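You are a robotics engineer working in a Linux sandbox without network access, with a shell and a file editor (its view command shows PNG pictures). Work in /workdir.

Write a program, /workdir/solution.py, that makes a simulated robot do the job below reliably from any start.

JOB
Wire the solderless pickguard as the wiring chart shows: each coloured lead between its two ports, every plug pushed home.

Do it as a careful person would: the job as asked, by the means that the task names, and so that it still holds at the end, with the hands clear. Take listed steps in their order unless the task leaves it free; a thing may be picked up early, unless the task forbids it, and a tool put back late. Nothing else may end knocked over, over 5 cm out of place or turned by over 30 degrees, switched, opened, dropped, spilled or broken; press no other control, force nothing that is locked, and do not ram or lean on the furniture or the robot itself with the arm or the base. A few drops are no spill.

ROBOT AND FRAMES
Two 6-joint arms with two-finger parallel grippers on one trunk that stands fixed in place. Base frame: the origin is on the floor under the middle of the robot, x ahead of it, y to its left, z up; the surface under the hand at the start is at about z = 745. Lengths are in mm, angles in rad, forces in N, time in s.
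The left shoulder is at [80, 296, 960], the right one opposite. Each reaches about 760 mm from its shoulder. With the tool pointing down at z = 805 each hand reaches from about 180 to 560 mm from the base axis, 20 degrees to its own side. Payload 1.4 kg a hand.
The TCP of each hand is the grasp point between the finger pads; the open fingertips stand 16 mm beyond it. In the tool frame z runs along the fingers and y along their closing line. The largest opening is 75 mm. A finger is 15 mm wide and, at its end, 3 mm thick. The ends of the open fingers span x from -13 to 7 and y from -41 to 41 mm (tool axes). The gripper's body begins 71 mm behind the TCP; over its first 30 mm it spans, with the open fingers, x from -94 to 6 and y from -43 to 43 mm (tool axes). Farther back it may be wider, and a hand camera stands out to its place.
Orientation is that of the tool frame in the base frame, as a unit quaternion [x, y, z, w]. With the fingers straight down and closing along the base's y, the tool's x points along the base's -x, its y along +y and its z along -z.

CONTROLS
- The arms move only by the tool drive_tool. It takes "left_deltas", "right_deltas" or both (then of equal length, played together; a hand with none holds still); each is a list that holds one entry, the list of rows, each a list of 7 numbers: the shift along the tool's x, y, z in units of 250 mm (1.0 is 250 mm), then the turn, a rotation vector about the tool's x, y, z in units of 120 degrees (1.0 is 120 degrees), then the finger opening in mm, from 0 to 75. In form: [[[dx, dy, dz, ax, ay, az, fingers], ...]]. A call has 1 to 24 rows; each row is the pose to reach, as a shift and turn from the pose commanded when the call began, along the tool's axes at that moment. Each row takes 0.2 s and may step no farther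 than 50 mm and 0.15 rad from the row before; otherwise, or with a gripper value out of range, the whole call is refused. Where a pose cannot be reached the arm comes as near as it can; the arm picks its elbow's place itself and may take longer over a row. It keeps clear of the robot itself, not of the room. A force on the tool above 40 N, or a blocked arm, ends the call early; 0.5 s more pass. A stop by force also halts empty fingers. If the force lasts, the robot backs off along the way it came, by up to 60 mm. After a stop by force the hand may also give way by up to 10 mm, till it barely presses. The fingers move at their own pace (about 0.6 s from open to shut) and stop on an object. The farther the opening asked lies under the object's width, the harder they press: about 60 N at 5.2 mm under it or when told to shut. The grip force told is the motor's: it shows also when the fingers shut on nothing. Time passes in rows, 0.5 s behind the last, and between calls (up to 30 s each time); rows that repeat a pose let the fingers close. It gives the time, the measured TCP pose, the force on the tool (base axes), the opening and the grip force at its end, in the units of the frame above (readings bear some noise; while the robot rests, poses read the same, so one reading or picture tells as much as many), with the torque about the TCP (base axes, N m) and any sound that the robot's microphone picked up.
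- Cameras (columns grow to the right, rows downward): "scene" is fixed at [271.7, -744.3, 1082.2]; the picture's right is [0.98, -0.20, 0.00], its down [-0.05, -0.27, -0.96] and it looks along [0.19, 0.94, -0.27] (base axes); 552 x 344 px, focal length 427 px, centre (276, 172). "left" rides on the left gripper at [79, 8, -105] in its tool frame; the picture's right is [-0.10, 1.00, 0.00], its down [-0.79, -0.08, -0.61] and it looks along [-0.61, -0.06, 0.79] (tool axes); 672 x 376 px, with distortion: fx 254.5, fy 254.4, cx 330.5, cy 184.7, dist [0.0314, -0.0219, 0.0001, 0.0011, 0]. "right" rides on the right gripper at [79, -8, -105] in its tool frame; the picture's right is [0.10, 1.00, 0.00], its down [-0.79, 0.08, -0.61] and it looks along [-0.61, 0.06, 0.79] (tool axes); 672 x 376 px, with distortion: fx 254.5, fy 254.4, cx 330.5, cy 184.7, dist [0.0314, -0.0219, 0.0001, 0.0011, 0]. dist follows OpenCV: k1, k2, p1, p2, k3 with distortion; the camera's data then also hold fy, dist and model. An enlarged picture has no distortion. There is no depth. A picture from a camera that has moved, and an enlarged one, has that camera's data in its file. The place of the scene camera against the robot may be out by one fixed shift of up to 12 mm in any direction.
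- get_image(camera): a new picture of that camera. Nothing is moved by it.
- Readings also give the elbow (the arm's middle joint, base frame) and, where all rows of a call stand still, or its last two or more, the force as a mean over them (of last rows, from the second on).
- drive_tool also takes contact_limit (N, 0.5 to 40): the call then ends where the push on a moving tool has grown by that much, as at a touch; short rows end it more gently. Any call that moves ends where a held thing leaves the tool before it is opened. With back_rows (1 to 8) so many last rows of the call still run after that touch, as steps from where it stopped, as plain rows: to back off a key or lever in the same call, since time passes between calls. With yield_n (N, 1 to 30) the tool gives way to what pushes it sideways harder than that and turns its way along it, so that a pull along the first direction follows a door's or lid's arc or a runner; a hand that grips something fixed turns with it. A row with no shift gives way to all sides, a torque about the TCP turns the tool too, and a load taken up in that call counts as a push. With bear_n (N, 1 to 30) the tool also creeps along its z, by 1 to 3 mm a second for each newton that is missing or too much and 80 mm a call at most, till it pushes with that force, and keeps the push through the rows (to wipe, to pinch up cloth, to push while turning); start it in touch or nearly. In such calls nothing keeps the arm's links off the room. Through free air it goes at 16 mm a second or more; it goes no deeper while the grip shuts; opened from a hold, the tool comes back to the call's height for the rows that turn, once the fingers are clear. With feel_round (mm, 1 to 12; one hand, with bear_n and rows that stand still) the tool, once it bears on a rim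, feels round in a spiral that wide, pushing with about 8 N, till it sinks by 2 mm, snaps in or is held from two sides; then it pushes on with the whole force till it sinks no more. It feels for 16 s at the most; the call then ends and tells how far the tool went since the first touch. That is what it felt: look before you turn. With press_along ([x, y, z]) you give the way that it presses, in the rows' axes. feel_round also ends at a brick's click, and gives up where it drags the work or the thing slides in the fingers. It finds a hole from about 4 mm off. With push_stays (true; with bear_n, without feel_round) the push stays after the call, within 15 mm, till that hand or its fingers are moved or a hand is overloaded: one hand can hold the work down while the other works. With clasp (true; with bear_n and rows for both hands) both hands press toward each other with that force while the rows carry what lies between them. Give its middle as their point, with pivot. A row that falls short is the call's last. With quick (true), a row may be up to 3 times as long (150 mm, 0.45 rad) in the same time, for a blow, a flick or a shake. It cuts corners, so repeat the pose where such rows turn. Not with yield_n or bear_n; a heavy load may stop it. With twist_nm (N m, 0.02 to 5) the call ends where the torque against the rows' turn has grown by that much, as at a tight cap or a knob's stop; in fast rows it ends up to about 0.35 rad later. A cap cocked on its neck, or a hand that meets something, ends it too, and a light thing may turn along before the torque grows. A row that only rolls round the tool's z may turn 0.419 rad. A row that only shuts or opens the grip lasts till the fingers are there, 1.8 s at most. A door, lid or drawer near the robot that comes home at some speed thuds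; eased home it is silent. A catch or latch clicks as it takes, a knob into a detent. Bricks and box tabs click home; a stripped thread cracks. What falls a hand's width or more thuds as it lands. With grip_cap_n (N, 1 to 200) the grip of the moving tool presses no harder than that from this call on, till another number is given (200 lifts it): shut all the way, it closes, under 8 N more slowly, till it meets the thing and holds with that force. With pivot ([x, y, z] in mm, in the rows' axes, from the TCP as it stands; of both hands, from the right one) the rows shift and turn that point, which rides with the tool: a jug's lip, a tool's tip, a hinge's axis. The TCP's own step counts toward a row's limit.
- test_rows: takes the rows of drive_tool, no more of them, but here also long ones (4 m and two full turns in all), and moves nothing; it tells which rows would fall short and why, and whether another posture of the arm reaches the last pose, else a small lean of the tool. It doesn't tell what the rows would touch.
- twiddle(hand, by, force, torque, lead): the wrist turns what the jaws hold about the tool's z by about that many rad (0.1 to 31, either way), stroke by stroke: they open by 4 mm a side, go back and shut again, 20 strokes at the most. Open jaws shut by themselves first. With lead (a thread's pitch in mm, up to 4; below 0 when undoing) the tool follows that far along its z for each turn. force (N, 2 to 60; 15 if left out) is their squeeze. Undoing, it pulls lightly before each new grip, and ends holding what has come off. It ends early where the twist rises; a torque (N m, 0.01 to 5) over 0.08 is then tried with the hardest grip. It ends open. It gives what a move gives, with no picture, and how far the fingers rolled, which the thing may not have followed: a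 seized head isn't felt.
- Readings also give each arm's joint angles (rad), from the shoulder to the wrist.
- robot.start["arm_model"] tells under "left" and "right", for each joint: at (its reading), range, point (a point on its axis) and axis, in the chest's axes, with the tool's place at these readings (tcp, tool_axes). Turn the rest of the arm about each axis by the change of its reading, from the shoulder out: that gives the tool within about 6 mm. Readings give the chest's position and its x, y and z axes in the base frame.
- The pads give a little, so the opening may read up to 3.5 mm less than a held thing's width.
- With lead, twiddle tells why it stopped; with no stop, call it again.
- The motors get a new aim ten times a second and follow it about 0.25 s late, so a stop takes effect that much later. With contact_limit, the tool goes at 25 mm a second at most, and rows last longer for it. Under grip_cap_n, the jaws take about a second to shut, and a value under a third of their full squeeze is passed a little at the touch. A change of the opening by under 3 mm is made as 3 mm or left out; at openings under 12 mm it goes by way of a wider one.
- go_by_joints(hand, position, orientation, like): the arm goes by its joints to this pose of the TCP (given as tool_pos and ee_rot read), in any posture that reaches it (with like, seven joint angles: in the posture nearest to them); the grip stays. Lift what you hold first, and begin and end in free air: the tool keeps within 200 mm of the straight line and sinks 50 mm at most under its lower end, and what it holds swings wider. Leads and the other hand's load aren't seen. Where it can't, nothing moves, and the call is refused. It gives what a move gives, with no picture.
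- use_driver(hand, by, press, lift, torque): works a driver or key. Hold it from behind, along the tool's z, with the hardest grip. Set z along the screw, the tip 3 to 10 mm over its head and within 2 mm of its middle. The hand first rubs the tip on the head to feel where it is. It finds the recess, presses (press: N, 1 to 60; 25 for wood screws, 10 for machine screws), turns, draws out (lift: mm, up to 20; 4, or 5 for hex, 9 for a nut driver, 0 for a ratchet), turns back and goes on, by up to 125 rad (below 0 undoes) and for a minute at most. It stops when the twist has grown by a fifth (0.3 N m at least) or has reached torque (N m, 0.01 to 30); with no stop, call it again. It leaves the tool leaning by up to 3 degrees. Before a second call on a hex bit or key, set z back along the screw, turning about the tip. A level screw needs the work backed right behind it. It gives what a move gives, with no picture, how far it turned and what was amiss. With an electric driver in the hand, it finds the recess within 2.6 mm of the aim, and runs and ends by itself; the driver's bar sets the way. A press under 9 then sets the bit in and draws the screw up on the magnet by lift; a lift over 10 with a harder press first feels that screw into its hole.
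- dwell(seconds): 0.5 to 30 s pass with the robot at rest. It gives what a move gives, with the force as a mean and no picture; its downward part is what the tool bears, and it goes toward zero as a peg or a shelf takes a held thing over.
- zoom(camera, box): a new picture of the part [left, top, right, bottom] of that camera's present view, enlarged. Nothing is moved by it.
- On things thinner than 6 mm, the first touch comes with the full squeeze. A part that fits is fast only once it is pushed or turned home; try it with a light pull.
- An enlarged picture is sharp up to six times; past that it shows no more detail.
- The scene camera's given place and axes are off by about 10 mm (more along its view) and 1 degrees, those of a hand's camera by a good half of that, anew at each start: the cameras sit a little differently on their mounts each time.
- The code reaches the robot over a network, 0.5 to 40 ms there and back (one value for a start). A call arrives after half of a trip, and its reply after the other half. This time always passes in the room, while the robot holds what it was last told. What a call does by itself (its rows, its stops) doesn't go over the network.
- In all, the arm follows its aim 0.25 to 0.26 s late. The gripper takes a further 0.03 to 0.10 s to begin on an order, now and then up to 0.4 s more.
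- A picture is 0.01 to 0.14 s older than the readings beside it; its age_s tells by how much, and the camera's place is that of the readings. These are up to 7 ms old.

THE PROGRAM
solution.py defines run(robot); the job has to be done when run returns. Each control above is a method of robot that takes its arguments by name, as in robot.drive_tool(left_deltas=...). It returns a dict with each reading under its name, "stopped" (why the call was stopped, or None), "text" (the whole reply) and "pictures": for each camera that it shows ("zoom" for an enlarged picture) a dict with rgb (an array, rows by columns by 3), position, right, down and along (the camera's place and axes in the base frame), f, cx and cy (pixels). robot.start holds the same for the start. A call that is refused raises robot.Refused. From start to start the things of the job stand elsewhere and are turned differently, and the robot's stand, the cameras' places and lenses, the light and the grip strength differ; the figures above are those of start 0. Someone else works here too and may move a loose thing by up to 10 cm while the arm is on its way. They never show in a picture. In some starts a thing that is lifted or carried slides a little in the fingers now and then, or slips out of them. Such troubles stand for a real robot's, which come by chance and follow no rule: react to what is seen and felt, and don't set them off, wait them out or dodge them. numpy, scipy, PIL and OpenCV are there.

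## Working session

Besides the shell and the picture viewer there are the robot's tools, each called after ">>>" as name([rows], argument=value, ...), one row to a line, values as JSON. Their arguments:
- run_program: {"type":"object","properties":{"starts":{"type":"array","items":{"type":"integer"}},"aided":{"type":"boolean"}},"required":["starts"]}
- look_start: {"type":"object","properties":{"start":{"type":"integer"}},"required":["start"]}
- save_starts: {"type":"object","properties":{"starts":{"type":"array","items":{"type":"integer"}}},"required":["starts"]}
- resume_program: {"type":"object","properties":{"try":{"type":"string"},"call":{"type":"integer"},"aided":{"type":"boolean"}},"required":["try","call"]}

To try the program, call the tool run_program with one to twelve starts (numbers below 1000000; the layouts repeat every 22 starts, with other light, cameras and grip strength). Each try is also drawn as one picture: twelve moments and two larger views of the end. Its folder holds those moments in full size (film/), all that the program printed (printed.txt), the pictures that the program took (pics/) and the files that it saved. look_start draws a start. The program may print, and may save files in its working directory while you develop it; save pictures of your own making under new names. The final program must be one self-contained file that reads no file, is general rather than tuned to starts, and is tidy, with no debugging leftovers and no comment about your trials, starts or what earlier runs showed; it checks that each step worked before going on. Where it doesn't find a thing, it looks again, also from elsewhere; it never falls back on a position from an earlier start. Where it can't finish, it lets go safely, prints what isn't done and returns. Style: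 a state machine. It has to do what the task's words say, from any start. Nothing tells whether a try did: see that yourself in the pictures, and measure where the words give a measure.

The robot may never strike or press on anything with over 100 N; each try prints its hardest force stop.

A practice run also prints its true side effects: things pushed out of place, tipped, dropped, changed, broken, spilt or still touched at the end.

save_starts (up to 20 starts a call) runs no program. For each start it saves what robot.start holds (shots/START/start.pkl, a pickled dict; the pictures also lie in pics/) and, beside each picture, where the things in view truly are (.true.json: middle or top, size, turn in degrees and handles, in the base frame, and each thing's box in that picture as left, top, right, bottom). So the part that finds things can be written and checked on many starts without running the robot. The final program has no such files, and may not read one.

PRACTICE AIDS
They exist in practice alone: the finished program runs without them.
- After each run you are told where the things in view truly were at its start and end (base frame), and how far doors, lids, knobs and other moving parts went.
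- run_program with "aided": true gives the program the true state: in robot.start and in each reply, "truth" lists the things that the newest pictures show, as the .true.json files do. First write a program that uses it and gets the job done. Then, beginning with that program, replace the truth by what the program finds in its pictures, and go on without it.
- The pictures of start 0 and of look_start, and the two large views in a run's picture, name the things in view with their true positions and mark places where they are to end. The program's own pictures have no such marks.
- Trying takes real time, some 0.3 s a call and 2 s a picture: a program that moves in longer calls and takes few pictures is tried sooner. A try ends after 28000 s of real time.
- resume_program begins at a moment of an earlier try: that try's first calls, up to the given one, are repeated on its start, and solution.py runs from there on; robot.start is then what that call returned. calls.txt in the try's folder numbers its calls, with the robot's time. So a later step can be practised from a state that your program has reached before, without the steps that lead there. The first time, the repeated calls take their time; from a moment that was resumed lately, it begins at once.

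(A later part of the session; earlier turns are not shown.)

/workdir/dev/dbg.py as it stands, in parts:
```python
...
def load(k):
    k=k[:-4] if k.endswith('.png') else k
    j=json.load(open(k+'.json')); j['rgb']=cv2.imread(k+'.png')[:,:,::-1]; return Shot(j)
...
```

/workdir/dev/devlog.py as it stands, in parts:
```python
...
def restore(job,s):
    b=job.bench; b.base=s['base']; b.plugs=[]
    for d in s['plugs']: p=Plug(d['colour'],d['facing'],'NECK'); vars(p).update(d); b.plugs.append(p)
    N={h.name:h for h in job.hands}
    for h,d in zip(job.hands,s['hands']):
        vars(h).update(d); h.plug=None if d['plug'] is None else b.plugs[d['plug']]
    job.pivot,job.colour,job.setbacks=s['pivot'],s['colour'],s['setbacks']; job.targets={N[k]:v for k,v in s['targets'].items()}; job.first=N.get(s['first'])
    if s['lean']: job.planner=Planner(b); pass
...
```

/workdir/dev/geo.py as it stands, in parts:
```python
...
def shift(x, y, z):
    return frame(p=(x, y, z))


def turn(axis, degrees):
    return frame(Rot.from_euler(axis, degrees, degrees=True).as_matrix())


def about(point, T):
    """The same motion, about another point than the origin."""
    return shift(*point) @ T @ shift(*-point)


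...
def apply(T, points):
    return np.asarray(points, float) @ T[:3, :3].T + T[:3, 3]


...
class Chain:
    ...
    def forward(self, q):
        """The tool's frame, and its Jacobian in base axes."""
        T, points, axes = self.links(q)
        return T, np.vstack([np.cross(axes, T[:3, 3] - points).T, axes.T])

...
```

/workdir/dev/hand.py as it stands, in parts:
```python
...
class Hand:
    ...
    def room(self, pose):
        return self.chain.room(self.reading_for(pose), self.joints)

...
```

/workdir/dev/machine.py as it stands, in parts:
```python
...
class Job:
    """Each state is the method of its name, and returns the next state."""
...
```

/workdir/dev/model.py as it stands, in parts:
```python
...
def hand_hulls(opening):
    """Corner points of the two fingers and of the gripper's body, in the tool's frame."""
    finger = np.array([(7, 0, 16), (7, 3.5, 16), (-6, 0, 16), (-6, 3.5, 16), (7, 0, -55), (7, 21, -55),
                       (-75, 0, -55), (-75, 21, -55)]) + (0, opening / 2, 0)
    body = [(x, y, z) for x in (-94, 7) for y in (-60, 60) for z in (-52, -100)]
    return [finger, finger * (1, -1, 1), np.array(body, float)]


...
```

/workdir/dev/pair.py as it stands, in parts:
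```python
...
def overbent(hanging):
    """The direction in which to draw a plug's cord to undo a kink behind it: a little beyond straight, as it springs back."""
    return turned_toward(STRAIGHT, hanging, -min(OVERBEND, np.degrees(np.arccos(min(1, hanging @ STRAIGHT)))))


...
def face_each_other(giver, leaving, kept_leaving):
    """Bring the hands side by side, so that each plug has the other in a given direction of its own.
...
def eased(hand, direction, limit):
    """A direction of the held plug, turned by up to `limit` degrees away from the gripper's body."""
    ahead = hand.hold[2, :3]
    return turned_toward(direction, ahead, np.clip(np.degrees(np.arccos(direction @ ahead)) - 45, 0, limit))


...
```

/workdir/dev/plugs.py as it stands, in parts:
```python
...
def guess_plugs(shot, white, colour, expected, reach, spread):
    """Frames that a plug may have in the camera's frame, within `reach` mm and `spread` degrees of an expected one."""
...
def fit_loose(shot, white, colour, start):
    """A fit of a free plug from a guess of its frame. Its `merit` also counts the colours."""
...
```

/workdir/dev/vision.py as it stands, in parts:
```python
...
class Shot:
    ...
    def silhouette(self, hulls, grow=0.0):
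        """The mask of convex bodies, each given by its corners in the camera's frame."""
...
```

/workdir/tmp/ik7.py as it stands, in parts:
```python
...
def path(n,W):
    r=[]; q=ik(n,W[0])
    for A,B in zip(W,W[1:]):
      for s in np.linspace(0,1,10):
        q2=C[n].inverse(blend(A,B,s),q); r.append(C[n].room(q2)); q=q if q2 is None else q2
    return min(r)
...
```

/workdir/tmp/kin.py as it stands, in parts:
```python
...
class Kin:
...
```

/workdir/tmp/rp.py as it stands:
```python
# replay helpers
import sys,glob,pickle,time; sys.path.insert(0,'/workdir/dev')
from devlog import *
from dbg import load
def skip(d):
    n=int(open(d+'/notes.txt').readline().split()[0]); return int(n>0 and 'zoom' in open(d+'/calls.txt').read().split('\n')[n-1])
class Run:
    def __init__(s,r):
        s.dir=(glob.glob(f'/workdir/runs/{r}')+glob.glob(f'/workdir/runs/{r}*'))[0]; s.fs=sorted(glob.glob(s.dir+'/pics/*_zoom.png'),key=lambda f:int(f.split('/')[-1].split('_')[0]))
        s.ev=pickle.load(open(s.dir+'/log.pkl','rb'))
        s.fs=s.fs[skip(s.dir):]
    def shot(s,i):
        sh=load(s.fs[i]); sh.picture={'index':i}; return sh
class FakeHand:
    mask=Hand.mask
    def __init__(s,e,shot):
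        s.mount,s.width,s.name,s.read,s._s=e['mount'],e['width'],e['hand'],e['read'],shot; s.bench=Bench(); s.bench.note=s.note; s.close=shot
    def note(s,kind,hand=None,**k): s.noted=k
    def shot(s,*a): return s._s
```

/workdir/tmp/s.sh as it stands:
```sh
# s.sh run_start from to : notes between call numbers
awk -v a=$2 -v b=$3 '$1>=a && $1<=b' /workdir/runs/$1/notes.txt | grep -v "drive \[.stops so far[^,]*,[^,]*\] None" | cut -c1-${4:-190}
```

View /workdir/tmp/m.png

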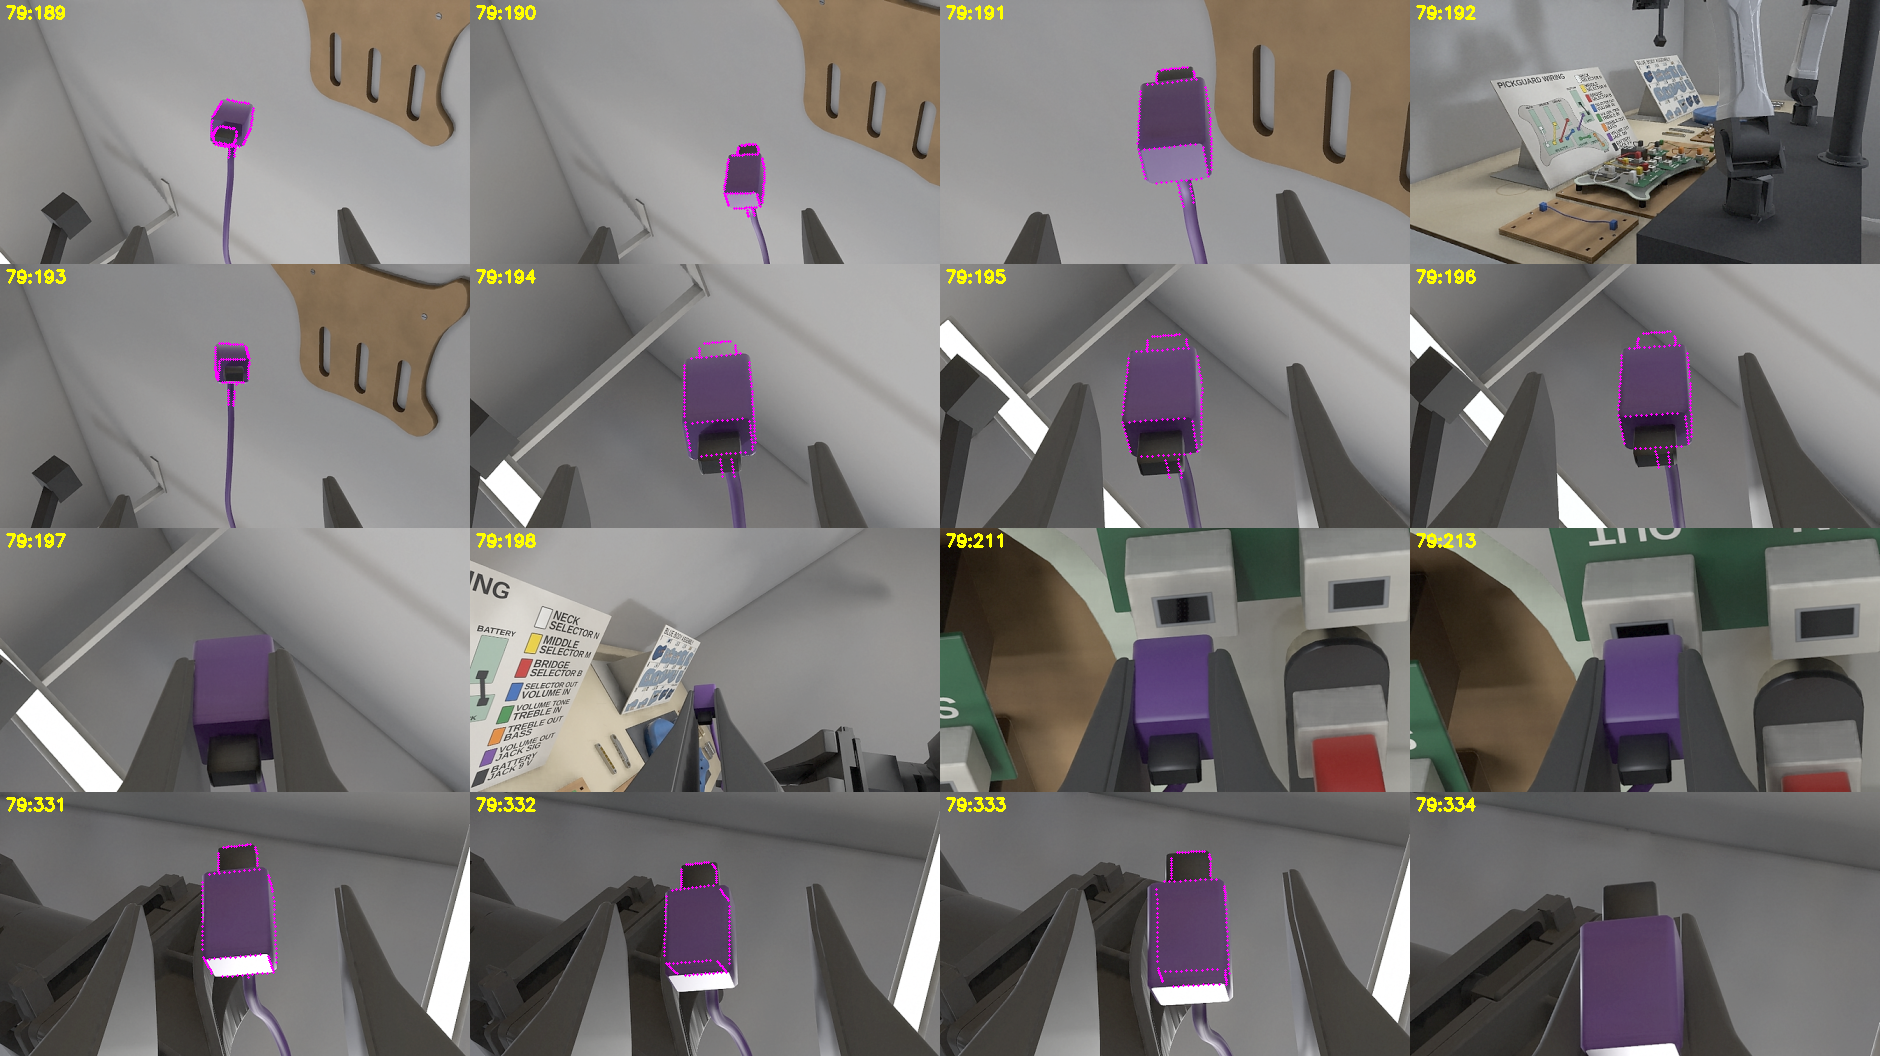

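```bash
cd /workdir/tmp; ls -t *.py | head -30; cat lu.py | head -40; ls ../runs | awk -F_ '{print $1}' | sort | uniq -c | tail -20; nproc; free -g | head -2
```

```text
devstub.py
kin.py
k1.py
ins.py
k4.py
k3.py
tw.py
e1.py
k2.py
pl2.py
ed.py
el4.py
ln.py
el3.py
el2.py
pt.py
pv.py
el.py
hi.py
mo.py
t3.py
t1.py
t2.py
lu.py
wk.py
ov.py
st.py
tr.py
ar5.py
ar4.py
# lu.py RUN PORT.. : first line-up picture of each insertion in these ports
import sys,glob,re,subprocess,os
args=[]
for port in sys.argv[2:]:
  for f in sorted(glob.glob(f'/workdir/runs/{sys.argv[1]}_*/notes.txt')):
    L=open(f).read().split('\n'); want=False; p=[]
    for k,l in enumerate(L):
        m=re.search(r'===== (\w+) (\w+) (\[.*\])',l)
        if m: want=m[1]=='SEAT'; T=eval(m[3])
        if want and ' held ' in l:
            if T[l.split()[2]=='r']==port: p=[re.search(r'\[(\d+)\]$',l)[1]]
            want=False
    if p: args.append(f.split('/')[-2]+':'+','.join(p))
print(len(args))
subprocess.run(['python','mo.py','8','.5','0',*args],env=dict(os.environ,CROP='130,0,540,330',GAMMA='.6'))
      1 015
      1 016
      1 017
      1 018
      1 019
      1 020
      1 021
      1 022
      4 023
     12 024
      1 026
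      2 027
      1 028
     12 030
     12 031
     12 032
      4 033
      1 034
      1 035
     12 036
2
               total        used        free      shared  buff/cache   available
Mem:               3           0           3           0           0           3
```

```bash
cd /workdir/tmp; ./s.sh 036_start94 278 420 200 | grep -E "=====|TROUBLE|arrange|face|release|no way|loose|standing|drive"
```

```text
280 t417.6 ===== CHOOSE red ['SELECTOR B', 'BRIDGE'] real 844 cpu 67
280 t417.6 ===== CHECK orange ['SELECTOR B', 'BRIDGE'] real 844 cpu 67
285 t419.9 l     standing ('yellow', 1, 'SELECTOR M') [-37.    71.04  56.67] up [-0.05  0.11] yaw 0 share 0.70 179 [110]
286 t419.9 l     standing ('yellow', 1, 'MIDDLE') [19.93 32.25 56.74] up [ 0.07 -0.62] yaw 1 share 0.67 179 [111]
287 t419.9 l     standing ('white', 1, 'NECK') [20.   89.99 60.34] up [0.04 0.06] yaw 0 share 0.30 151 [112]
288 t419.9 l     standing ('white', 1, 'SELECTOR N') [-37.04  99.11  56.26] up [ 0.14 -0.27] yaw 1 share 0.53 179 [113]
289 t419.9 l     standing ('red', 1, 'BRIDGE') [ 20.   -25.87  57.44] up [0.1  0.57] yaw 0 share 0.71 179 [114]
290 t419.9 l     standing ('red', 1, 'SELECTOR B') [-37.    42.97  56.83] up [0.01 0.18] yaw 0 share 0.74 179 [115]
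295 t423.9 l     standing ('white', 1, 'NECK') [19.79 90.13 58.36] up [-0.   -0.17] yaw 4 share 0.34 179 [118]
298 t424.9 l     standing ('white', 1, 'NECK') [19.97 89.83 57.08] up [ 0.06 -0.24] yaw 0 share 0.32 179 [120]
298 t424.9 ===== CHOOSE orange ['SELECTOR B', 'BRIDGE'] real 869 cpu 69
298 t424.9 ===== TAKE white ['NECK', 'SELECTOR OUT'] real 869 cpu 69
303 t427.7 l     standing ('white', 1, 'SELECTOR N') [-37.05  99.22  56.2 ] up [ 0.68 -0.25] yaw 1 share 0.72 179 [123]
307 t433.4 l drive ['heard: pop'] None F [-0.3  0.7 -2.1] w 10.7
309 t433.4 ===== LIFT white ['NECK', 'SELECTOR OUT'] real 885 cpu 70
311 t438.1 l drive ['heard: pop'] None F [ 0.5 -0.9  0.5] w 10.7
311 t438.1 ===== CATCH white ['NECK', 'SELECTOR OUT'] real 894 cpu 70
314 t446.9 r     loose  [ 43.44  71.08 444.43] up [24.5   3.52] yaw -150 share 0.63 284 [127] merit 0.67 off 159 deg [ 2.4   7.02 -2.76]
316 t451.1 r     loose  [ 44.3   71.49 445.47] up [24.48  2.9 ] yaw -151 share 0.70 284 [128] merit 0.74 off 159 deg [ 2.04  7.04 -1.31]
316 t451.1 r      no way u=[ 0.4  -0.15  0.9 ] looks=1
319 t471.8 ===== CATCH white ['NECK', 'SELECTOR OUT'] real 960 cpu 87
323 t482.6 r     loose  [ 79.19 118.76 452.88] up [-37.19 -10.22] yaw 37 share 0.81 248 [129] merit 0.92 off 54 deg [-18.04  22.02 -11.87]
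323 t482.6 r      arrange u=[ 0.65 -0.19  0.74] tool=[1. 0. 0.] pads=[0. 1. 0.] score=1.09 at=[ 420.  110. 1330.] turn=0.0 rise=17.0 n=34
327 t525.5 r     loose  [ 10.08  79.74 591.13] up [-41.38 -11.62] yaw 27 share 0.72 248 [130] merit 0.84 off 11 deg [-2.48 -6.36 10.28]
329 t529.4 r     loose  [  4.86  75.74 584.95] up [-51.63 -19.8 ] yaw 6 share 0.54 248 [131] merit 0.66 off 28 deg [-1.18  5.67 -6.92]
330 t531.4 r drive ['right hand out of reach, approached as far as the arm can: row 3 (row 3: joint 4 at its end (1 is at the shoulder); short by 2.0 mm and 0.105 rad)'] None F [-1.3 -1.2  0. ] w 35.7
331 t531.4 r     loose  [  4.29  74.84 585.65] up [-53.03 -18.05] yaw 9 share 0.44 248 [132] merit 0.60 off 4 deg [-0.78  0.73  0.69]
331 t531.4 !!!!! TROUBLE the white plug is lost from sight
332 t531.4 ===== RECOVER white ['NECK', 'SELECTOR OUT'] real 1080 cpu 125
337 t543.8 ===== LIFT white ['NECK', 'SELECTOR OUT'] real 1094 cpu 125
337 t543.8 ===== CATCH white ['NECK', 'SELECTOR OUT'] real 1094 cpu 125
341 t554.5 r     loose  [ 67.76  92.74 426.53] up [-32.32 -39.16] yaw -105 share 0.72 198 [134] merit 0.81 off 31 deg [ 0.26 -5.78 33.03]
342 t559.8 r drive ['right hand out of reach, approached as far as the arm can: row 7 (row 7: joint 4 at its end (1 is at the shoulder); short by 9.0 mm and 0.07 rad)'] None F [-1.1 -1.7  0.1] w 35.7
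343 t559.8 r     loose  [ 81.14  97.36 453.92] up [-32.03 -36.15] yaw -115 share 0.45 218 [135] merit 0.50 off 6 deg [-5.19 -2.91 30.25]
343 t559.8 !!!!! TROUBLE the white plug is lost from sight
344 t559.8 ===== RECOVER white ['NECK', 'SELECTOR OUT'] real 1130 cpu 129
349 t571.7 ===== LIFT white ['NECK', 'SELECTOR OUT'] real 1143 cpu 130
349 t571.7 ===== CATCH white ['NECK', 'SELECTOR OUT'] real 1143 cpu 130
353 t582.5 r     loose  [ 74.74 117.3  410.54] up [-38.14  -9.41] yaw 35 share 0.83 248 [137] merit 0.94 off 54 deg [-18.01  25.1  -14.16]
353 t582.5 r      arrange u=[ 0.66 -0.18  0.73] tool=[1. 0. 0.] pads=[0. 1. 0.] score=1.06 at=[ 420.  110. 1330.] turn=0.0 rise=17.0 n=37
357 t625.6 r     loose  [ 10.97  81.12 598.6 ] up [-42.18  -9.03] yaw 21 share 0.71 248 [138] merit 0.83 off 12 deg [-2.37 -6.6  17.81]
359 t630.2 r     loose  [  3.75  77.24 589.91] up [-53.27 -14.52] yaw 59 share 0.53 248 [139] merit 0.63 off 28 deg [-1.07  7.23 -9.45]
360 t632.4 r drive ['right hand out of reach, approached as far as the arm can: row 4 (row 4: joint 4 at its end (1 is at the shoulder); short by 3.0 mm and 0.122 rad)'] None F [-0.7 -2.1 -1.2] w 35.7
361 t632.4 r     loose  [  2.    80.1  605.83] up [-54.2  -18.58] yaw 105 share 0.48 248 [140] merit 0.67 off 19 deg [-0.08 -1.61 16.19]
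363 t635.7 r     loose  [  1.51  80.44 602.33] up [-53.66 -20.07] yaw 112 share 0.44 205 [141] merit 0.57 off 25 deg [ 1.13  0.96 -3.23]
363 t635.7 !!!!! TROUBLE the white plug is lost from sight
364 t635.7 ===== RECOVER white ['NECK', 'SELECTOR OUT'] real 1271 cpu 167
370 t647.9 ===== LIFT white ['NECK', 'SELECTOR OUT'] real 1282 cpu 168
370 t647.9 ===== CATCH white ['NECK', 'SELECTOR OUT'] real 1282 cpu 168
374 t658.7 r     loose  [ 70.4   99.71 464.54] up [-32.16 -47.14] yaw -62 share 0.72 218 [143] merit 0.75 off 16 deg [  1.66 -11.98  36.51]
376 t663.9 r     loose  [ 70.3   90.33 476.14] up [-30.87 -39.8 ] yaw -108 share 0.42 174 [144] merit 0.51 off 24 deg [-4.34 13.31  5.16]
376 t663.9 !!!!! TROUBLE the white plug is lost from sight
377 t663.9 ===== RECOVER white ['NECK', 'SELECTOR OUT'] real 1317 cpu 172
382 t674.6 ===== LIFT white ['NECK', 'SELECTOR OUT'] real 1326 cpu 172
382 t674.6 ===== CATCH white ['NECK', 'SELECTOR OUT'] real 1326 cpu 172
386 t685.4 r     loose  [ 74.12 117.58 453.5 ] up [-39.06  -9.35] yaw 35 share 0.81 248 [146] merit 0.91 off 53 deg [-17.83  26.14 -15.19]
386 t685.4 r      arrange u=[ 0.68 -0.19  0.71] tool=[1. 0. 0.] pads=[0. 1. 0.] score=1.03 at=[ 420.  110. 1330.] turn=15.0 rise=17.0 n=36
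391 t729.0 r     loose  [  7.37  79.98 586.91] up [-27.07  -5.8 ] yaw 36 share 0.74 248 [147] merit 0.83 off 20 deg [-2.27 -4.78  5.06]
393 t733.1 r     loose  [  8.62  79.65 586.19] up [-34.38 -11.55] yaw 36 share 0.71 248 [148] merit 0.81 off 11 deg [-0.68 -1.24 -0.43]
395 t735.0 r     loose  [  7.    75.26 582.43] up [-47.33 -25.57] yaw 68 share 0.60 248 [149] merit 0.71 off 33 deg [-2.39  2.17 -5.06]
397 t737.9 r     loose  [  7.2   75.06 582.26] up [-47.   -25.09] yaw 67 share 0.60 248 [150] merit 0.70 off 1 deg [-0.22 -0.15 -0.19]
398 t740.4 ===== EXCHANGE white ['NECK', 'SELECTOR OUT'] real 1443 cpu 209
398 t740.4 !!!!! TROUBLE the hands cannot pass the white lead
399 t740.4 ===== RECOVER white ['NECK', 'SELECTOR OUT'] real 1480 cpu 225
405 t768.5 ===== LIFT white ['NECK', 'SELECTOR OUT'] real 1490 cpu 225
405 t768.5 ===== CATCH white ['NECK', 'SELECTOR OUT'] real 1490 cpu 225
409 t779.5 r     loose  [ 66.06  92.79 465.56] up [-33.4  -42.96] yaw -98 share 0.65 194 [152] merit 0.74 off 23 deg [ 0.22 -6.32 32.87]
411 t785.0 r     loose  [ 82.11  99.61 498.1 ] up [-31.88 -39.56] yaw -106 share 0.42 219 [153] merit 0.46 off 9 deg [-5.64 -0.99 36.48]
411 t785.0 !!!!! TROUBLE the white plug is lost from sight
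```

```bash
cd /workdir/tmp; RUN=036 GAMMA=.8 python mo.py 4 0.7 1 94:112,113,118,120,127,128,129,130,131,132,134,135,143,144,149,153
```

```text
(no output)
```

View /workdir/tmp/m.png

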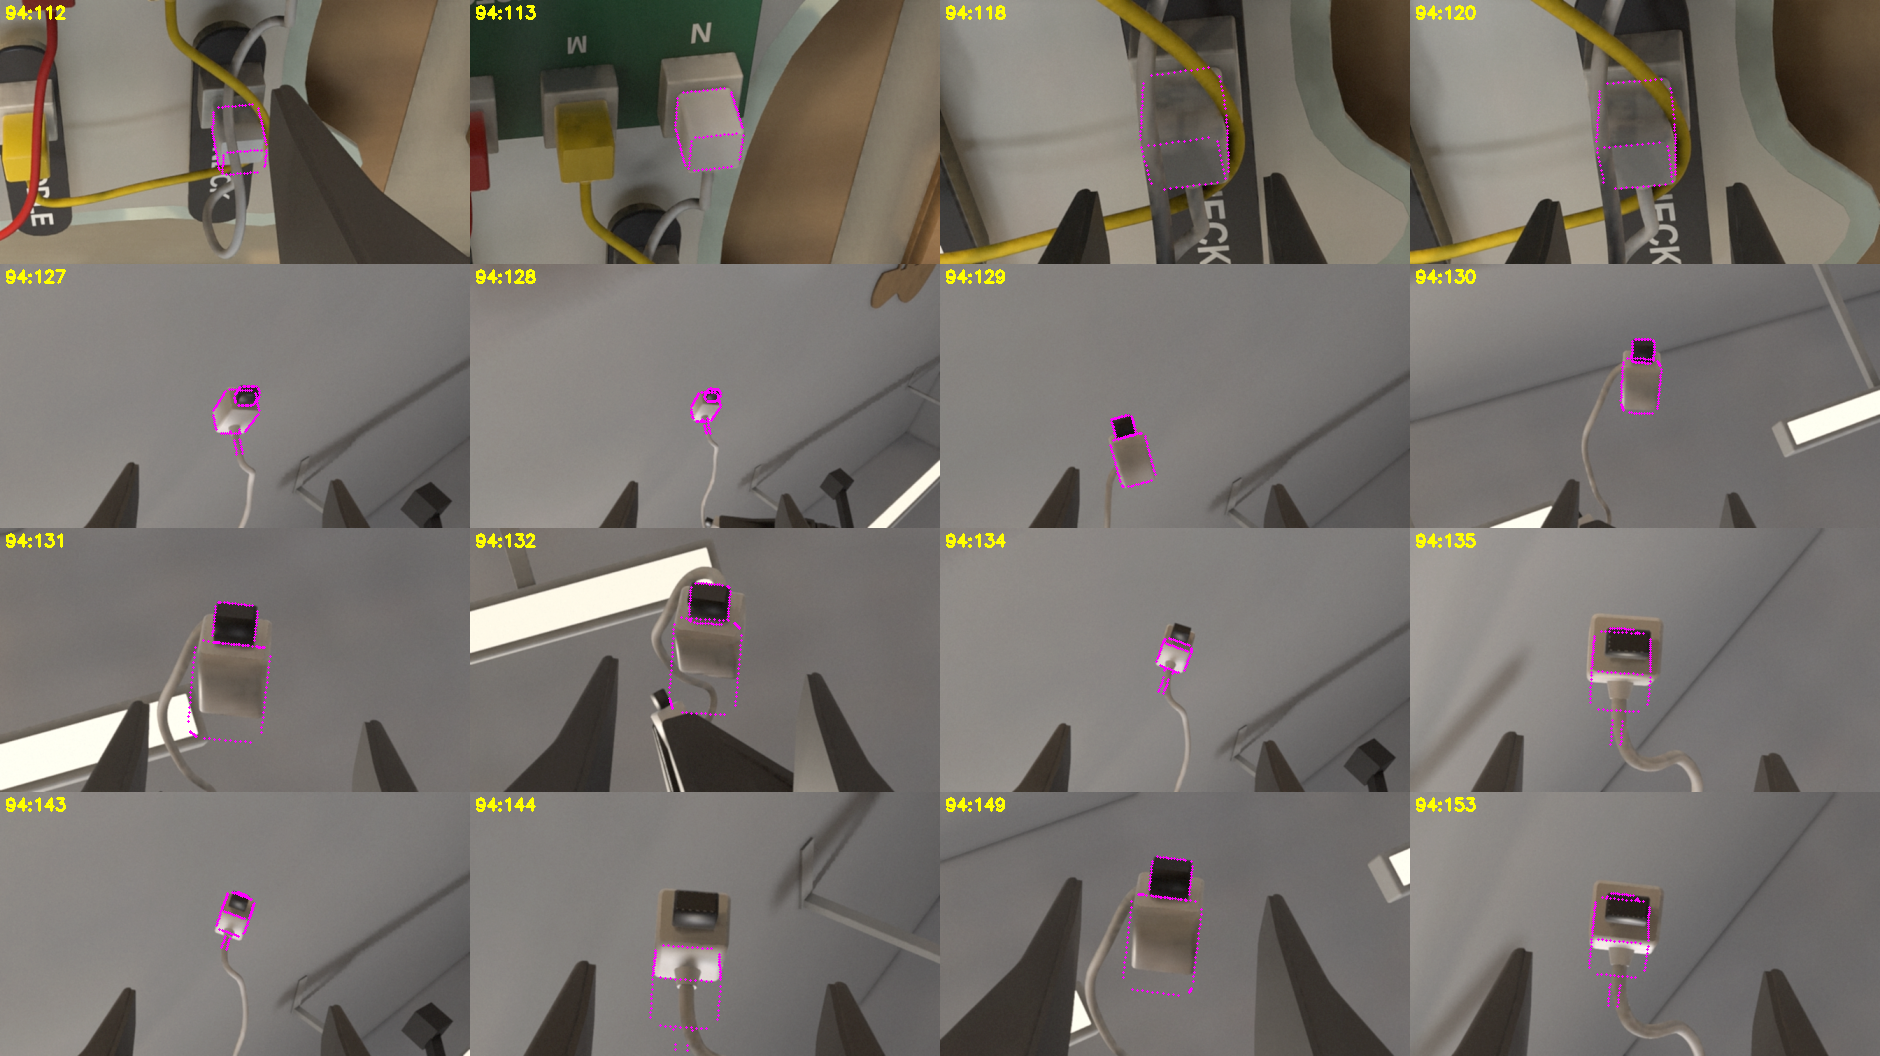

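```bash
cd /workdir/tmp; cat ../dev/dbg.py; cat > lo0.py <<'EOF'
from rp import *
import os
out=[]
for d in sorted(glob.glob('/workdir/runs/0[23]*')):
    if not os.path.exists(d+'/log.pkl'): continue
    try: R=Run(os.path.basename(d))
    except Exception as e: print(d,e); continue
    ev=[e for e in R.ev if e['kind']=='loose' and 'args' in e and e['pics']]
    print(os.path.basename(d),len(ev),len(R.fs),end='; ')
    for e in ev:
        if e['pics'][0]<len(R.fs): out.append(dict(e,run=os.path.basename(d),file=R.fs[e['pics'][0]]))
print(len(out)); pickle.dump(out,open('loose.pkl','wb'))
EOF
python lo0.py; df -h /workdir | tail -1
```

```text
from vision import *
import json,pickle,glob
np.set_printoptions(precision=2,suppress=True,linewidth=220)
def load(k):
    k=k[:-4] if k.endswith('.png') else k
    j=json.load(open(k+'.json')); j['rgb']=cv2.imread(k+'.png')[:,:,::-1]; return Shot(j)
def overlay(fit,name,sc=2):
    ims=[];o=0
    for t in fit.traces:
        im=cv2.resize(t.shot.rgb[:,:,::-1],None,fx=sc,fy=sc,interpolation=cv2.INTER_CUBIC)
        g=((fit.clear>.1)&(np.abs(fit.miss)<.9))[o:o+len(t)];o+=len(t)
        for p,k in zip(t.pixels,g): cv2.circle(im,tuple((p*sc+(sc-1)/2).round().astype(int)),1,(0,255,0) if k else (0,0,255),-1)
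        ims.append(im)
    cv2.imwrite(name,np.vstack(ims))
def nominal(h):
    s=1 if h=='left' else -1
    r=unit(np.array([-.097*s,.995,0]));a=unit(np.array([-.609,-.0594*s,.791]));r=unit(r-a*(r@a))
    return frame(np.array([r,np.cross(a,r),a]).T,[79.3,7.8*s,-104.8])
021_start0 0 272; 022_start0 0 111; 023_start13 0 6; 023_start19 0 6; 023_start4 0 6; 023_start6 0 6; 024_start0 0 295; 024_start1 0 139; 024_start13 0 151; 024_start14 0 272; 024_start15 0 268; 024_start17 0 199; 024_start19 0 265; 024_start3 0 325; 024_start4 0 183; 024_start5 0 381; 024_start6 0 216; 024_start7 0 236; 027_start13 0 39; 027_start6 0 52; 030_start10 32 314; 030_start11 29 268; 030_start12 32 268; 030_start14 29 406; 030_start16 31 253; 030_start17 19 135; 030_start18 29 236; 030_start2 32 251; 030_start20 29 227; 030_start21 32 346; 030_start6 22 105; 030_start9 32 264; 031_start14 32 359; 031_start17 31 256; 031_start21 33 293; 031_start23 33 255; 031_start24 31 251; 031_start25 33 330; 031_start26 17 149; 031_start27 31 323; 031_start31 38 316; 031_start32 35 272; 031_start37 33 263; 031_start41 31 258; 033_start13 13 38; 033_start28 7 49; 033_start35 30 107; 033_start6 44 90; 034_start35 0 59; 035_start35 0 61; 036_start101 46 195; 036_start66 32 285; 036_start69 30 284; 036_start70 32 427; 036_start71 37 370; 036_start72 40 485; 036_start75 35 291; 036_start79 74 388; 036_start80 37 355; 036_start85 32 295; 036_start87 33 429; 036_start94 38 155; 1286
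/dev/vda        252G  8.9G   73G  11% /
```

```bash
cd /workdir/tmp; cat > lo1.py <<'EOF'
# cache candidate fits for logged sightings
from rp import *
import os
E=pickle.load(open('loose.pkl','rb'))
def shot_of(e):
    s=load(e['file']); s.covered=s.silhouette([apply(inv(e['mount']),h) for h in hand_hulls(e['width'])],1.2*s.f/145); return s
def cands(e):
    shot=shot_of(e); reach,spread,trust=e['args']; colour,white,expected=e['colour'],e['white'],e['expected']
    merit=lambda fit: fit.merit
    guesses=guess_plugs(shot,white,colour,expected,max(reach,14),180)
    guesses+=[shift(*(apply(g,MIDDLE)-apply(expected,MIDDLE)))@expected for g in (expected,*guesses[:2])]+[inv(e['camera'])]
    fits=[fit_loose(shot,white,colour,g) for g in guesses]
    alike=[turn("z",yaw)@turn("x",flip) for yaw in (0,90,180,270) for flip in (0,180)]
    for turns in (alike,[turn(a,d) for a in 'xyz' for d in (-12,12)]):
        fits+=[fit_loose(shot,white,colour,inv(b.camera)@about(MIDDLE,T)) for b in sorted(fits,key=merit)[-3:] for T in turns]
    return [(inv(f.camera),f.share,f.count,f.merit) for f in fits]
if __name__=='__main__':
    cv2.setNumThreads(1)
    k=int(sys.argv[1]); hard=('033','036_start101','036_start79','036_start94','036_start72','030_start6')
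    idx=[i for i,e in enumerate(E) if e['run'].startswith(hard) or e['colour'] in('white','black') or i%7==0]
    out={}
    for i in idx[k::2]:
        out[i]=cands(E[i])
    pickle.dump(out,open(f'cand{k}.pkl','wb')); print(len(idx))
EOF
export OMP_NUM_THREADS=1 OPENBLAS_NUM_THREADS=1; (time python lo1.py 0) > lo1a.txt 2>&1 & (time python lo1.py 1) > lo1b.txt 2>&1; wait; cat lo1a.txt lo1b.txt
```

```text
Still running in the background as job /tmp/bash_jobs.1000/d9b527d68587 (pid 11503).
```

```bash
cd /workdir/tmp; ./s.sh 036_start101 376 396 230;  ./s.sh 036_start101 479 516 260
```

```text
376 t491.7 ===== LIFT purple ['VOLUME OUT', 'JACK SIG'] real 1037 cpu 62
378 t496.8 ===== CATCH purple ['VOLUME OUT', 'JACK SIG'] real 1049 cpu 62
381 t505.2 l     loose  [ 108.11 -164.15  448.78] up [-35.    42.99] yaw 135 share 0.75 192 [163] merit 1.04 off 15 deg [4.12 2.05 2.32]
383 t510.1 l     loose  [ 107.19 -157.2   445.01] up [-21.2   28.39] yaw 133 share 0.73 215 [164] merit 1.05 off 37 deg [ 3.51  3.35 -6.31]
384 t511.9 l drive ['left hand out of reach, approached as far as the arm can: row 3 (row 3: joint 4 at its end (1 is at the shoulder); short by 3.0 mm and 0.105 rad)'] None F [-2.   0.5  0.6] w 35.8
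385 t512.7 l drive ['left hand out of reach, approached as far as the arm can: row 1 (row 1: joint 4 at its end (1 is at the shoulder); short by 3.0 mm and 0.105 rad)'] None F [-0.8  1.1 -0.4] w 35.8
386 t513.4 l drive ['left hand out of reach, approached as far as the arm can: row 1 (row 1: joint 4 at its end (1 is at the shoulder); short by 4.0 mm and 0.105 rad)'] None F [-1.3  0.7 -0.4] w 35.8
387 t514.1 l drive ['left hand out of reach, approached as far as the arm can: row 1 (row 1: joint 4 at its end (1 is at the shoulder); short by 4.0 mm and 0.105 rad)'] None F [-1.4  2.   0.4] w 35.8
388 t514.9 l drive ['left hand out of reach, approached as far as the arm can: row 1 (row 1: joint 4 at its end (1 is at the shoulder); short by 3.0 mm and 0.105 rad)'] None F [-1.6  1.1 -0.4] w 35.8
388 t514.9 !!!!! TROUBLE the left hand cannot reach where it is to go
389 t514.9 SCENE 165
389 t514.9 ===== RECOVER purple ['VOLUME OUT', 'JACK SIG'] real 1085 cpu 66
394 t525.9 ===== LIFT purple ['VOLUME OUT', 'JACK SIG'] real 1101 cpu 66
394 t525.9 ===== CATCH purple ['VOLUME OUT', 'JACK SIG'] real 1101 cpu 66
479 t778.7 ===== CATCH purple ['VOLUME OUT', 'JACK SIG'] real 1584 cpu 183
483 t789.6 l     loose  [ 137.64 -210.65  453.27] up [-56.23  -4.2 ] yaw 33 share 0.80 269 [184] merit 1.17 off 54 deg [ 29.88  15.62 -10.17]
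483 t789.6 l      arrange u=[ 0.98 -0.09  0.18] tool=[ 0.47  0.   -0.88] pads=[0. 1. 0.] score=0.97 at=[ 470. -110. 1180.] turn=-15.0 rise=0.0 n=5
487 t812.3 l     loose  [ 108.19 -163.25  438.01] up [-55.44  10.77] yaw 20 share 0.86 246 [185] merit 1.20 off 1 deg [ 1.75  0.65 -1.67]
489 t815.9 l     loose  [ 108.74 -162.48  438.04] up [-55.5   10.66] yaw 21 share 0.88 244 [186] merit 1.17 off 0 deg [ 0.84 -0.34  0.28]
491 t817.8 l     loose  [ 108.77 -162.56  438.21] up [-55.54  10.71] yaw 23 share 0.88 240 [187] merit 1.19 off 0 deg [-0.07  0.06  0.16]
493 t820.2 l     held [ 6.56  0.   19.64] lean 28.0 a -0.1 t 0.0 score 3.19 [188]
493 t820.2 ===== EXCHANGE purple ['VOLUME OUT', 'JACK SIG'] real 1653 cpu 198
493 t820.2 !!!!! TROUBLE the hands cannot pass the purple lead
494 t820.2 SCENE 189
494 t820.2 ===== RECOVER purple ['VOLUME OUT', 'JACK SIG'] real 1689 cpu 216
500 t846.3 r drive ['right hand out of reach, approached as far as the arm can: row 5 (row 5: the arm would meet the other arm; short by 15.0 mm and 0.07 rad)'] None F [0.8 0.7 1.8] w 23.8
501 t847.0 r drive ['right hand out of reach, approached as far as the arm can: row 1 (row 1: the arm would meet the other arm; short by 20.0 mm and 0.105 rad)'] None F [0.8 0.8 2.4] w 23.8
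502 t847.8 r drive ['right hand out of reach, approached as far as the arm can: row 1 (row 1: the arm would meet the other arm; short by 21.0 mm and 0.105 rad)'] None F [1.6 1.2 1.3] w 23.8
503 t848.5 r drive ['right hand out of reach, approached as far as the arm can: row 1 (row 1: the arm would meet the other arm; short by 21.0 mm and 0.105 rad)'] None F [0.9 0.6 2.1] w 23.8
504 t849.2 r drive ['right hand out of reach, approached as far as the arm can: row 1 (row 1: the arm would meet the other arm; short by 22.0 mm and 0.105 rad)'] None F [0.9 1.2 1.5] w 23.8
504 t849.2 !!!!! TROUBLE the right hand cannot reach where it is to go
505 t849.2 SCENE 190
505 t849.2 ===== RECOVER purple ['VOLUME OUT', 'JACK SIG'] real 1709 cpu 216
510 t855.4 r drive ['right hand out of reach, approached as far as the arm can: row 2 (row 2: the arm would meet the other arm; short by 8.0 mm and 0.035 rad)'] None F [-0.4  1.2  2.8] w 23.8
511 t856.1 r drive ['right hand out of reach, approached as far as the arm can: row 1 (row 1: the arm would meet the other arm; short by 16.0 mm and 0.07 rad)'] None F [0.3 0.1 0.7] w 23.8
512 t856.9 r drive ['right hand out of reach, approached as far as the arm can: row 1 (row 1: the arm would meet the other arm; short by 18.0 mm and 0.087 rad)'] None F [-0.3  1.4  0.8] w 23.8
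513 t857.6 r drive ['right hand out of reach, approached as far as the arm can: row 1 (row 1: the arm would meet the other arm; short by 22.0 mm and 0.105 rad)'] None F [0.7 1.3 0.6] w 23.8
514 t858.4 r drive ['right hand out of reach, approached as far as the arm can: row 1 (row 1: the arm would meet the other arm; short by 22.0 mm and 0.105 rad)'] None F [0.8 1.6 0.4] w 23.8
514 t858.4 !!!!! TROUBLE the right hand cannot reach where it is to go
515 t858.4 SCENE 191
515 t858.4 ===== RECOVER purple ['VOLUME OUT', 'JACK SIG'] real 1724 cpu 217
```

```bash
cd /workdir/tmp; cat k1.py; cat kin.py | head -50; cat lo1a.txt lo1b.txt
```

```text
from kin import *
HOLDS={'sq':upright_hold(20),'back':turn('z',180)@upright_hold(-12),'side':shift(0,0,12)@turn('z',180)@turn('x',90)@shift(*-MIDDLE),'top0':upright_hold(0)}
def trial(side,hk,u,spin):
    r,job=make(); H=job.hands[side]; C=H.other; b=job.bench; H.plug=b.plugs[0]; H.hold=HOLDS[hk]; H.square=hk=='sq'; H.opening=0
    job.lean_for=lambda h:20; job.colour='red'; out=[]; b.note=lambda kind,h=None,**k: out.append((kind,{a:np.round(np.array(v,float),2) for a,v in k.items() if a!='pics'})) if kind in('arrange','face','dir','release') else None
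    present(H,0); rel=inv(H.pose)@hang(H,unit(np.array(u,float)),spin)
    pair.sight_loose=lambda *a: H.pose@rel
    st=dict(gap=999,far=0,ang=0)
    def watch():
        P={h:b.base@r.T[h.name] for h in job.hands}; st['gap']=min(st['gap'],gap((P[H],11),(P[C],30)))
        if H.plug and C.plug and not st.get('t'):
            F={h:P[h]@h.hold for h in P}; d=apply(F[C],BOOT)-apply(F[H],BOOT); st['far']=max(st['far'],np.linalg.norm(d))
    r.watch=watch; pair.tauten=lambda h,a:None; t=time.time()
    try:
        b.plugs[1].looks=0; s=job.catch()
        if s is State.CATCH: out.append(('second look',{})); b.plugs[1].looks=4; s=job.catch()
        if s is State.EXCHANGE:
            job.exchange(); present(job.holders[0],0)
        res='ok'
    except Trouble as e: res='FAIL '+str(e)
    print(H.name[0],hk,u,spin,res,'gap %.0f far %.0f  %.0fs'%(st['gap'],st['far'],time.time()-t),*[f"\n      {k} "+' '.join(f'{a}={v}' for a,v in d.items() if a not in('u',)) for k,d in out],flush=True)
if __name__=='__main__':
    for side,hk,u,spin in [(0,'back',(1,0,.17),0),(1,'back',(1,0,.17),0),(0,'back',(.6,.7,.4),0),(1,'top0',(.7,0,-.7),0),(1,'sq',(.7,0,-.7),30),(0,'sq',(.2,.95,0),0),(0,'sq',(.2,-.95,0),0),(0,'side',(1,0,.17),90),(1,'side',(.5,.5,-.7),90),(0,'sq',(1,0,.17),180),(0,'sq',(0,0,-1),0),(0,'sq',(0.1,0,1),0)]: trial(side,hk,u,spin)
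"""kinematic stand-in for offline checks of the two-handed moves"""
import sys,pickle,time; sys.path.insert(0,'/workdir/dev')
import pair,skills,machine,hand as handmod
from machine import *
np.set_printoptions(precision=2,suppress=True,linewidth=200)
S=pickle.load(open('/workdir/shots/0/start.pkl','rb'))
class Kin:
    class Refused(Exception): pass
    def __init__(s):
        s.start=S; s.ch={n:Chain(S['arm_model'][n],S) for n in('left','right')}
        s.q={n:np.array(S[n+'_joint angles'])[c.used] for n,c in s.ch.items()}
        s.T={n:frame(Rot.from_quat(S[n+'_ee_rot']).as_matrix(),S[n+'_tool_pos']) for n in s.ch}; s.w={n:75 for n in s.ch}; s.watch=None
    def drive_tool(s,**k):
        rows={n:k[n+'_deltas'][0] for n in s.ch if n+'_deltas' in k}; T0=dict(s.T); text=''
        for i in range(len(next(iter(rows.values())))):
            for n,r in rows.items():
                g=T0[n]@twist(np.array(r[i][:6])*([250]*3+[2*np.pi/3]*3)); q,ok=s.ch[n].inverse(g,s.q[n]); s.w[n]=max(r[i][6],10.8)
                s.q[n]=q; s.T[n]=g if ok else s.ch[n].forward(q)[0]
                if not ok and np.linalg.norm((s.T[n]-g)[:3,3])>3 and not text: text=f'{n} hand out of reach at row {i+1}'
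            if s.watch: s.watch()
            if text: break
        R=dict(text=text,stopped=None)
        for n in s.ch:
            j=np.zeros(7); j[s.ch[n].used]=s.q[n]
            R.update({n+'_ee_rot':Rot.from_matrix(s.T[n][:3,:3]).as_quat(),n+'_tool_pos':s.T[n][:3,3],n+'_gripper_width':s.w[n],n+'_wrist_force':[0,0,0],n+'_joint angles':j})
        return R
def make(x=420,y=45):
    r=Kin(); job=Job(r); b=job.bench; b.base=inv(shift(x,y,739)); b.plugs=[Plug('red',1,'NECK'),Plug('red',-1,'NECK')]
    for p in b.plugs: p.hole=None
    for h in job.hands: h.shot=lambda *a,**k:type('S',(),dict(picture={'index':0}))
    go_together({h:[resting_pose(h)] for h in job.hands}); return r,job
pair.sight_held=lambda h:None
def hang(holder,u,spin):
    usual=hanging_from(holder)@shift(*BOOT); k=Rot.align_vectors([STRAIGHT],[u])[0].as_matrix()
    return about(usual[:3,3],turn('z',spin))@usual@turn('y',10)@frame(k)@shift(*-BOOT)
```

```bash
cd /workdir/tmp; cat > k5.py <<'EOF'
from kin import *
import devlog,glob
def from_snap(run,call):
    snap,st=pickle.loads(pickle.load(open(f'/workdir/runs/{run}/snaps.pkl','rb'))[call])
    r=Kin(); job=Job(r); devlog.restore(job,dict(snap,lean=None))
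    for h in job.hands:
        r.ch[h.name]=h.chain; r.q[h.name]=h.joints.copy(); h.lag=np.zeros(6); h.read=h.aim=r.T[h.name]=h.chain.forward(h.joints)[0]; r.w[h.name]=h.width
        h.shot=lambda *a,**k:type('S',(),dict(picture={'index':0}))
    return r,job
if __name__=='__main__':
  for run,call in (('036_start101',493),('036_start94',398)):
    r,job=from_snap(run,call); b=job.bench
    b.note=lambda kind,h=None,**k: print('  ',kind,{a:np.round(np.array(v,float),2).tolist() for a,v in k.items() if a!='pics'}) if kind in('face','dir') else None
    pair.DBG=True
    for h in job.hands: print(h.name,h.square,h.joints,'room',h.room(h.pose),'\n',(inv(b.base)@h.pose)[:3],'\n',h.hold[:3],h.plug.hanging)
    g=job.first; t=time.time()
    print(face_each_other(g,eased(g,overbent(g.plug.hanging),30),eased(g.other,STRAIGHT,50)),time.time()-t)
EOF
python k5.py
```

```text
left True [ 1.02  0.47  1.58 -0.94  2.39 -0.22] room 0.59389 
 [[   0.3     0.14    0.94  456.63]
 [  -0.14    0.99   -0.1  -107.  ]
 [  -0.94   -0.1     0.32 1177.58]] 
 [[-0.88  0.   -0.47  6.56]
 [ 0.    1.    0.    0.  ]
 [ 0.47  0.   -0.88 19.64]] [ 0.98 -0.1   0.16]
right False [0.75 0.04 1.08 0.87 2.55 1.68] room 0.3824899999999998 
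 [[   0.2     0.26    0.95  433.54]
 [   0.95    0.16   -0.25  -92.13]
 [  -0.22    0.95   -0.21 1306.9 ]] 
 [[-1.    0.   -0.06  0.81]
 [-0.    1.    0.02  0.4 ]
 [ 0.06  0.02 -1.   20.36]] [0.99 0.   0.17]
   dir {'dip': 60.0, 'heading': -30.0, 'k': [], 'g': [], 'gap': 0.0}
   dir {'dip': 60.0, 'heading': 0.0, 'k': [], 'g': [], 'gap': 0.0}
   dir {'dip': 60.0, 'heading': 30.0, 'k': [], 'g': [], 'gap': 0.0}
   dir {'dip': 60.0, 'heading': 60.0, 'k': [], 'g': [], 'gap': 0.0}
   dir {'dip': 40.0, 'heading': -30.0, 'k': [60.0, 90.0], 'g': [60.0, 90.0, 120.0], 'gap': 1.81}
   dir {'dip': 40.0, 'heading': 0.0, 'k': [30.0], 'g': [0.0, 30.0, 60.0], 'gap': 2.18}
   dir {'dip': 40.0, 'heading': 30.0, 'k': [], 'g': [], 'gap': 0.0}
   dir {'dip': 40.0, 'heading': 60.0, 'k': [], 'g': [], 'gap': 0.0}
   dir {'dip': 20.0, 'heading': -30.0, 'k': [30.0, 60.0], 'g': [90.0, 120.0, 150.0], 'gap': 2.46}
   dir {'dip': 20.0, 'heading': 0.0, 'k': [0.0, 30.0], 'g': [-30.0, 0.0, 30.0], 'gap': 4.1}
   dir {'dip': 20.0, 'heading': 30.0, 'k': [], 'g': [], 'gap': 0.0}
   dir {'dip': 20.0, 'heading': 60.0, 'k': [], 'g': [], 'gap': 0.0}
   dir {'dip': 0.0, 'heading': -30.0, 'k': [-30.0, 0.0, 30.0, 60.0], 'g': [150.0], 'gap': 2.03}
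   dir {'dip': 0.0, 'heading': 0.0, 'k': [-30.0, 0.0, 30.0], 'g': [-90.0, -60.0], 'gap': 3.46}
   dir {'dip': 0.0, 'heading': 30.0, 'k': [-30.0, 0.0], 'g': [-150.0, -120.0, -90.0], 'gap': 5.67}
   dir {'dip': 0.0, 'heading': 60.0, 'k': [], 'g': [], 'gap': 0.0}
None 7.064741611480713
left True [0.93 0.   0.84 0.46 2.76 1.19] room 0.34369000000000005 
 [[   0.27    0.02    0.96  392.82]
 [  -0.93    0.24    0.26   96.09]
 [  -0.23   -0.97    0.08 1446.35]] 
 [[-0.98  0.   -0.21  1.44]
 [ 0.    1.    0.    0.  ]
 [ 0.21  0.   -0.98 21.08]] [ 1.   -0.03 -0.05]
right False [ 0.96  0.26  1.6  -0.96  1.85 -0.4 ] room 0.57989 
 [[   0.59   -0.49    0.64  414.8 ]
 [   0.21    0.86    0.47  100.96]
 [  -0.78   -0.14    0.61 1318.5 ]] 
 [[-0.51  0.05 -0.86  7.05]
 [ 0.15  0.99 -0.03 -0.91]
 [ 0.85 -0.14 -0.51 17.69]] [ 0.89 -0.26  0.37]
   dir {'dip': 60.0, 'heading': -30.0, 'k': [], 'g': [], 'gap': 0.0}
   dir {'dip': 60.0, 'heading': 0.0, 'k': [], 'g': [], 'gap': 0.0}
   dir {'dip': 60.0, 'heading': 30.0, 'k': [], 'g': [], 'gap': 0.0}
   dir {'dip': 60.0, 'heading': 60.0, 'k': [], 'g': [], 'gap': 0.0}
   dir {'dip': 40.0, 'heading': -30.0, 'k': [], 'g': [], 'gap': 0.0}
   dir {'dip': 40.0, 'heading': 0.0, 'k': [], 'g': [], 'gap': 0.0}
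   dir {'dip': 40.0, 'heading': 30.0, 'k': [], 'g': [], 'gap': 0.0}
   dir {'dip': 40.0, 'heading': 60.0, 'k': [], 'g': [], 'gap': 0.0}
   dir {'dip': 20.0, 'heading': -30.0, 'k': [150.0], 'g': [30.0], 'gap': 4.51}
   dir {'dip': 20.0, 'heading': 0.0, 'k': [150.0], 'g': [0.0, 30.0, 60.0, 90.0], 'gap': 7.66}
   dir {'dip': 20.0, 'heading': 30.0, 'k': [], 'g': [], 'gap': 0.0}
   dir {'dip': 20.0, 'heading': 60.0, 'k': [], 'g': [], 'gap': 0.0}
   dir {'dip': 0.0, 'heading': -30.0, 'k': [30.0, 60.0, 90.0, 120.0, 150.0], 'g': [0.0, 30.0], 'gap': 10.34}
   dir {'dip': 0.0, 'heading': 0.0, 'k': [60.0, 90.0, 120.0], 'g': [-30.0, 0.0, 30.0, 60.0], 'gap': 6.48}
   dir {'dip': 0.0, 'heading': 30.0, 'k': [-60.0, -30.0], 'g': [-30.0, 0.0, 30.0, 60.0, 90.0, 120.0], 'gap': 4.9}
   dir {'dip': 0.0, 'heading': 60.0, 'k': [], 'g': [], 'gap': 0.0}
None 7.374000787734985
```

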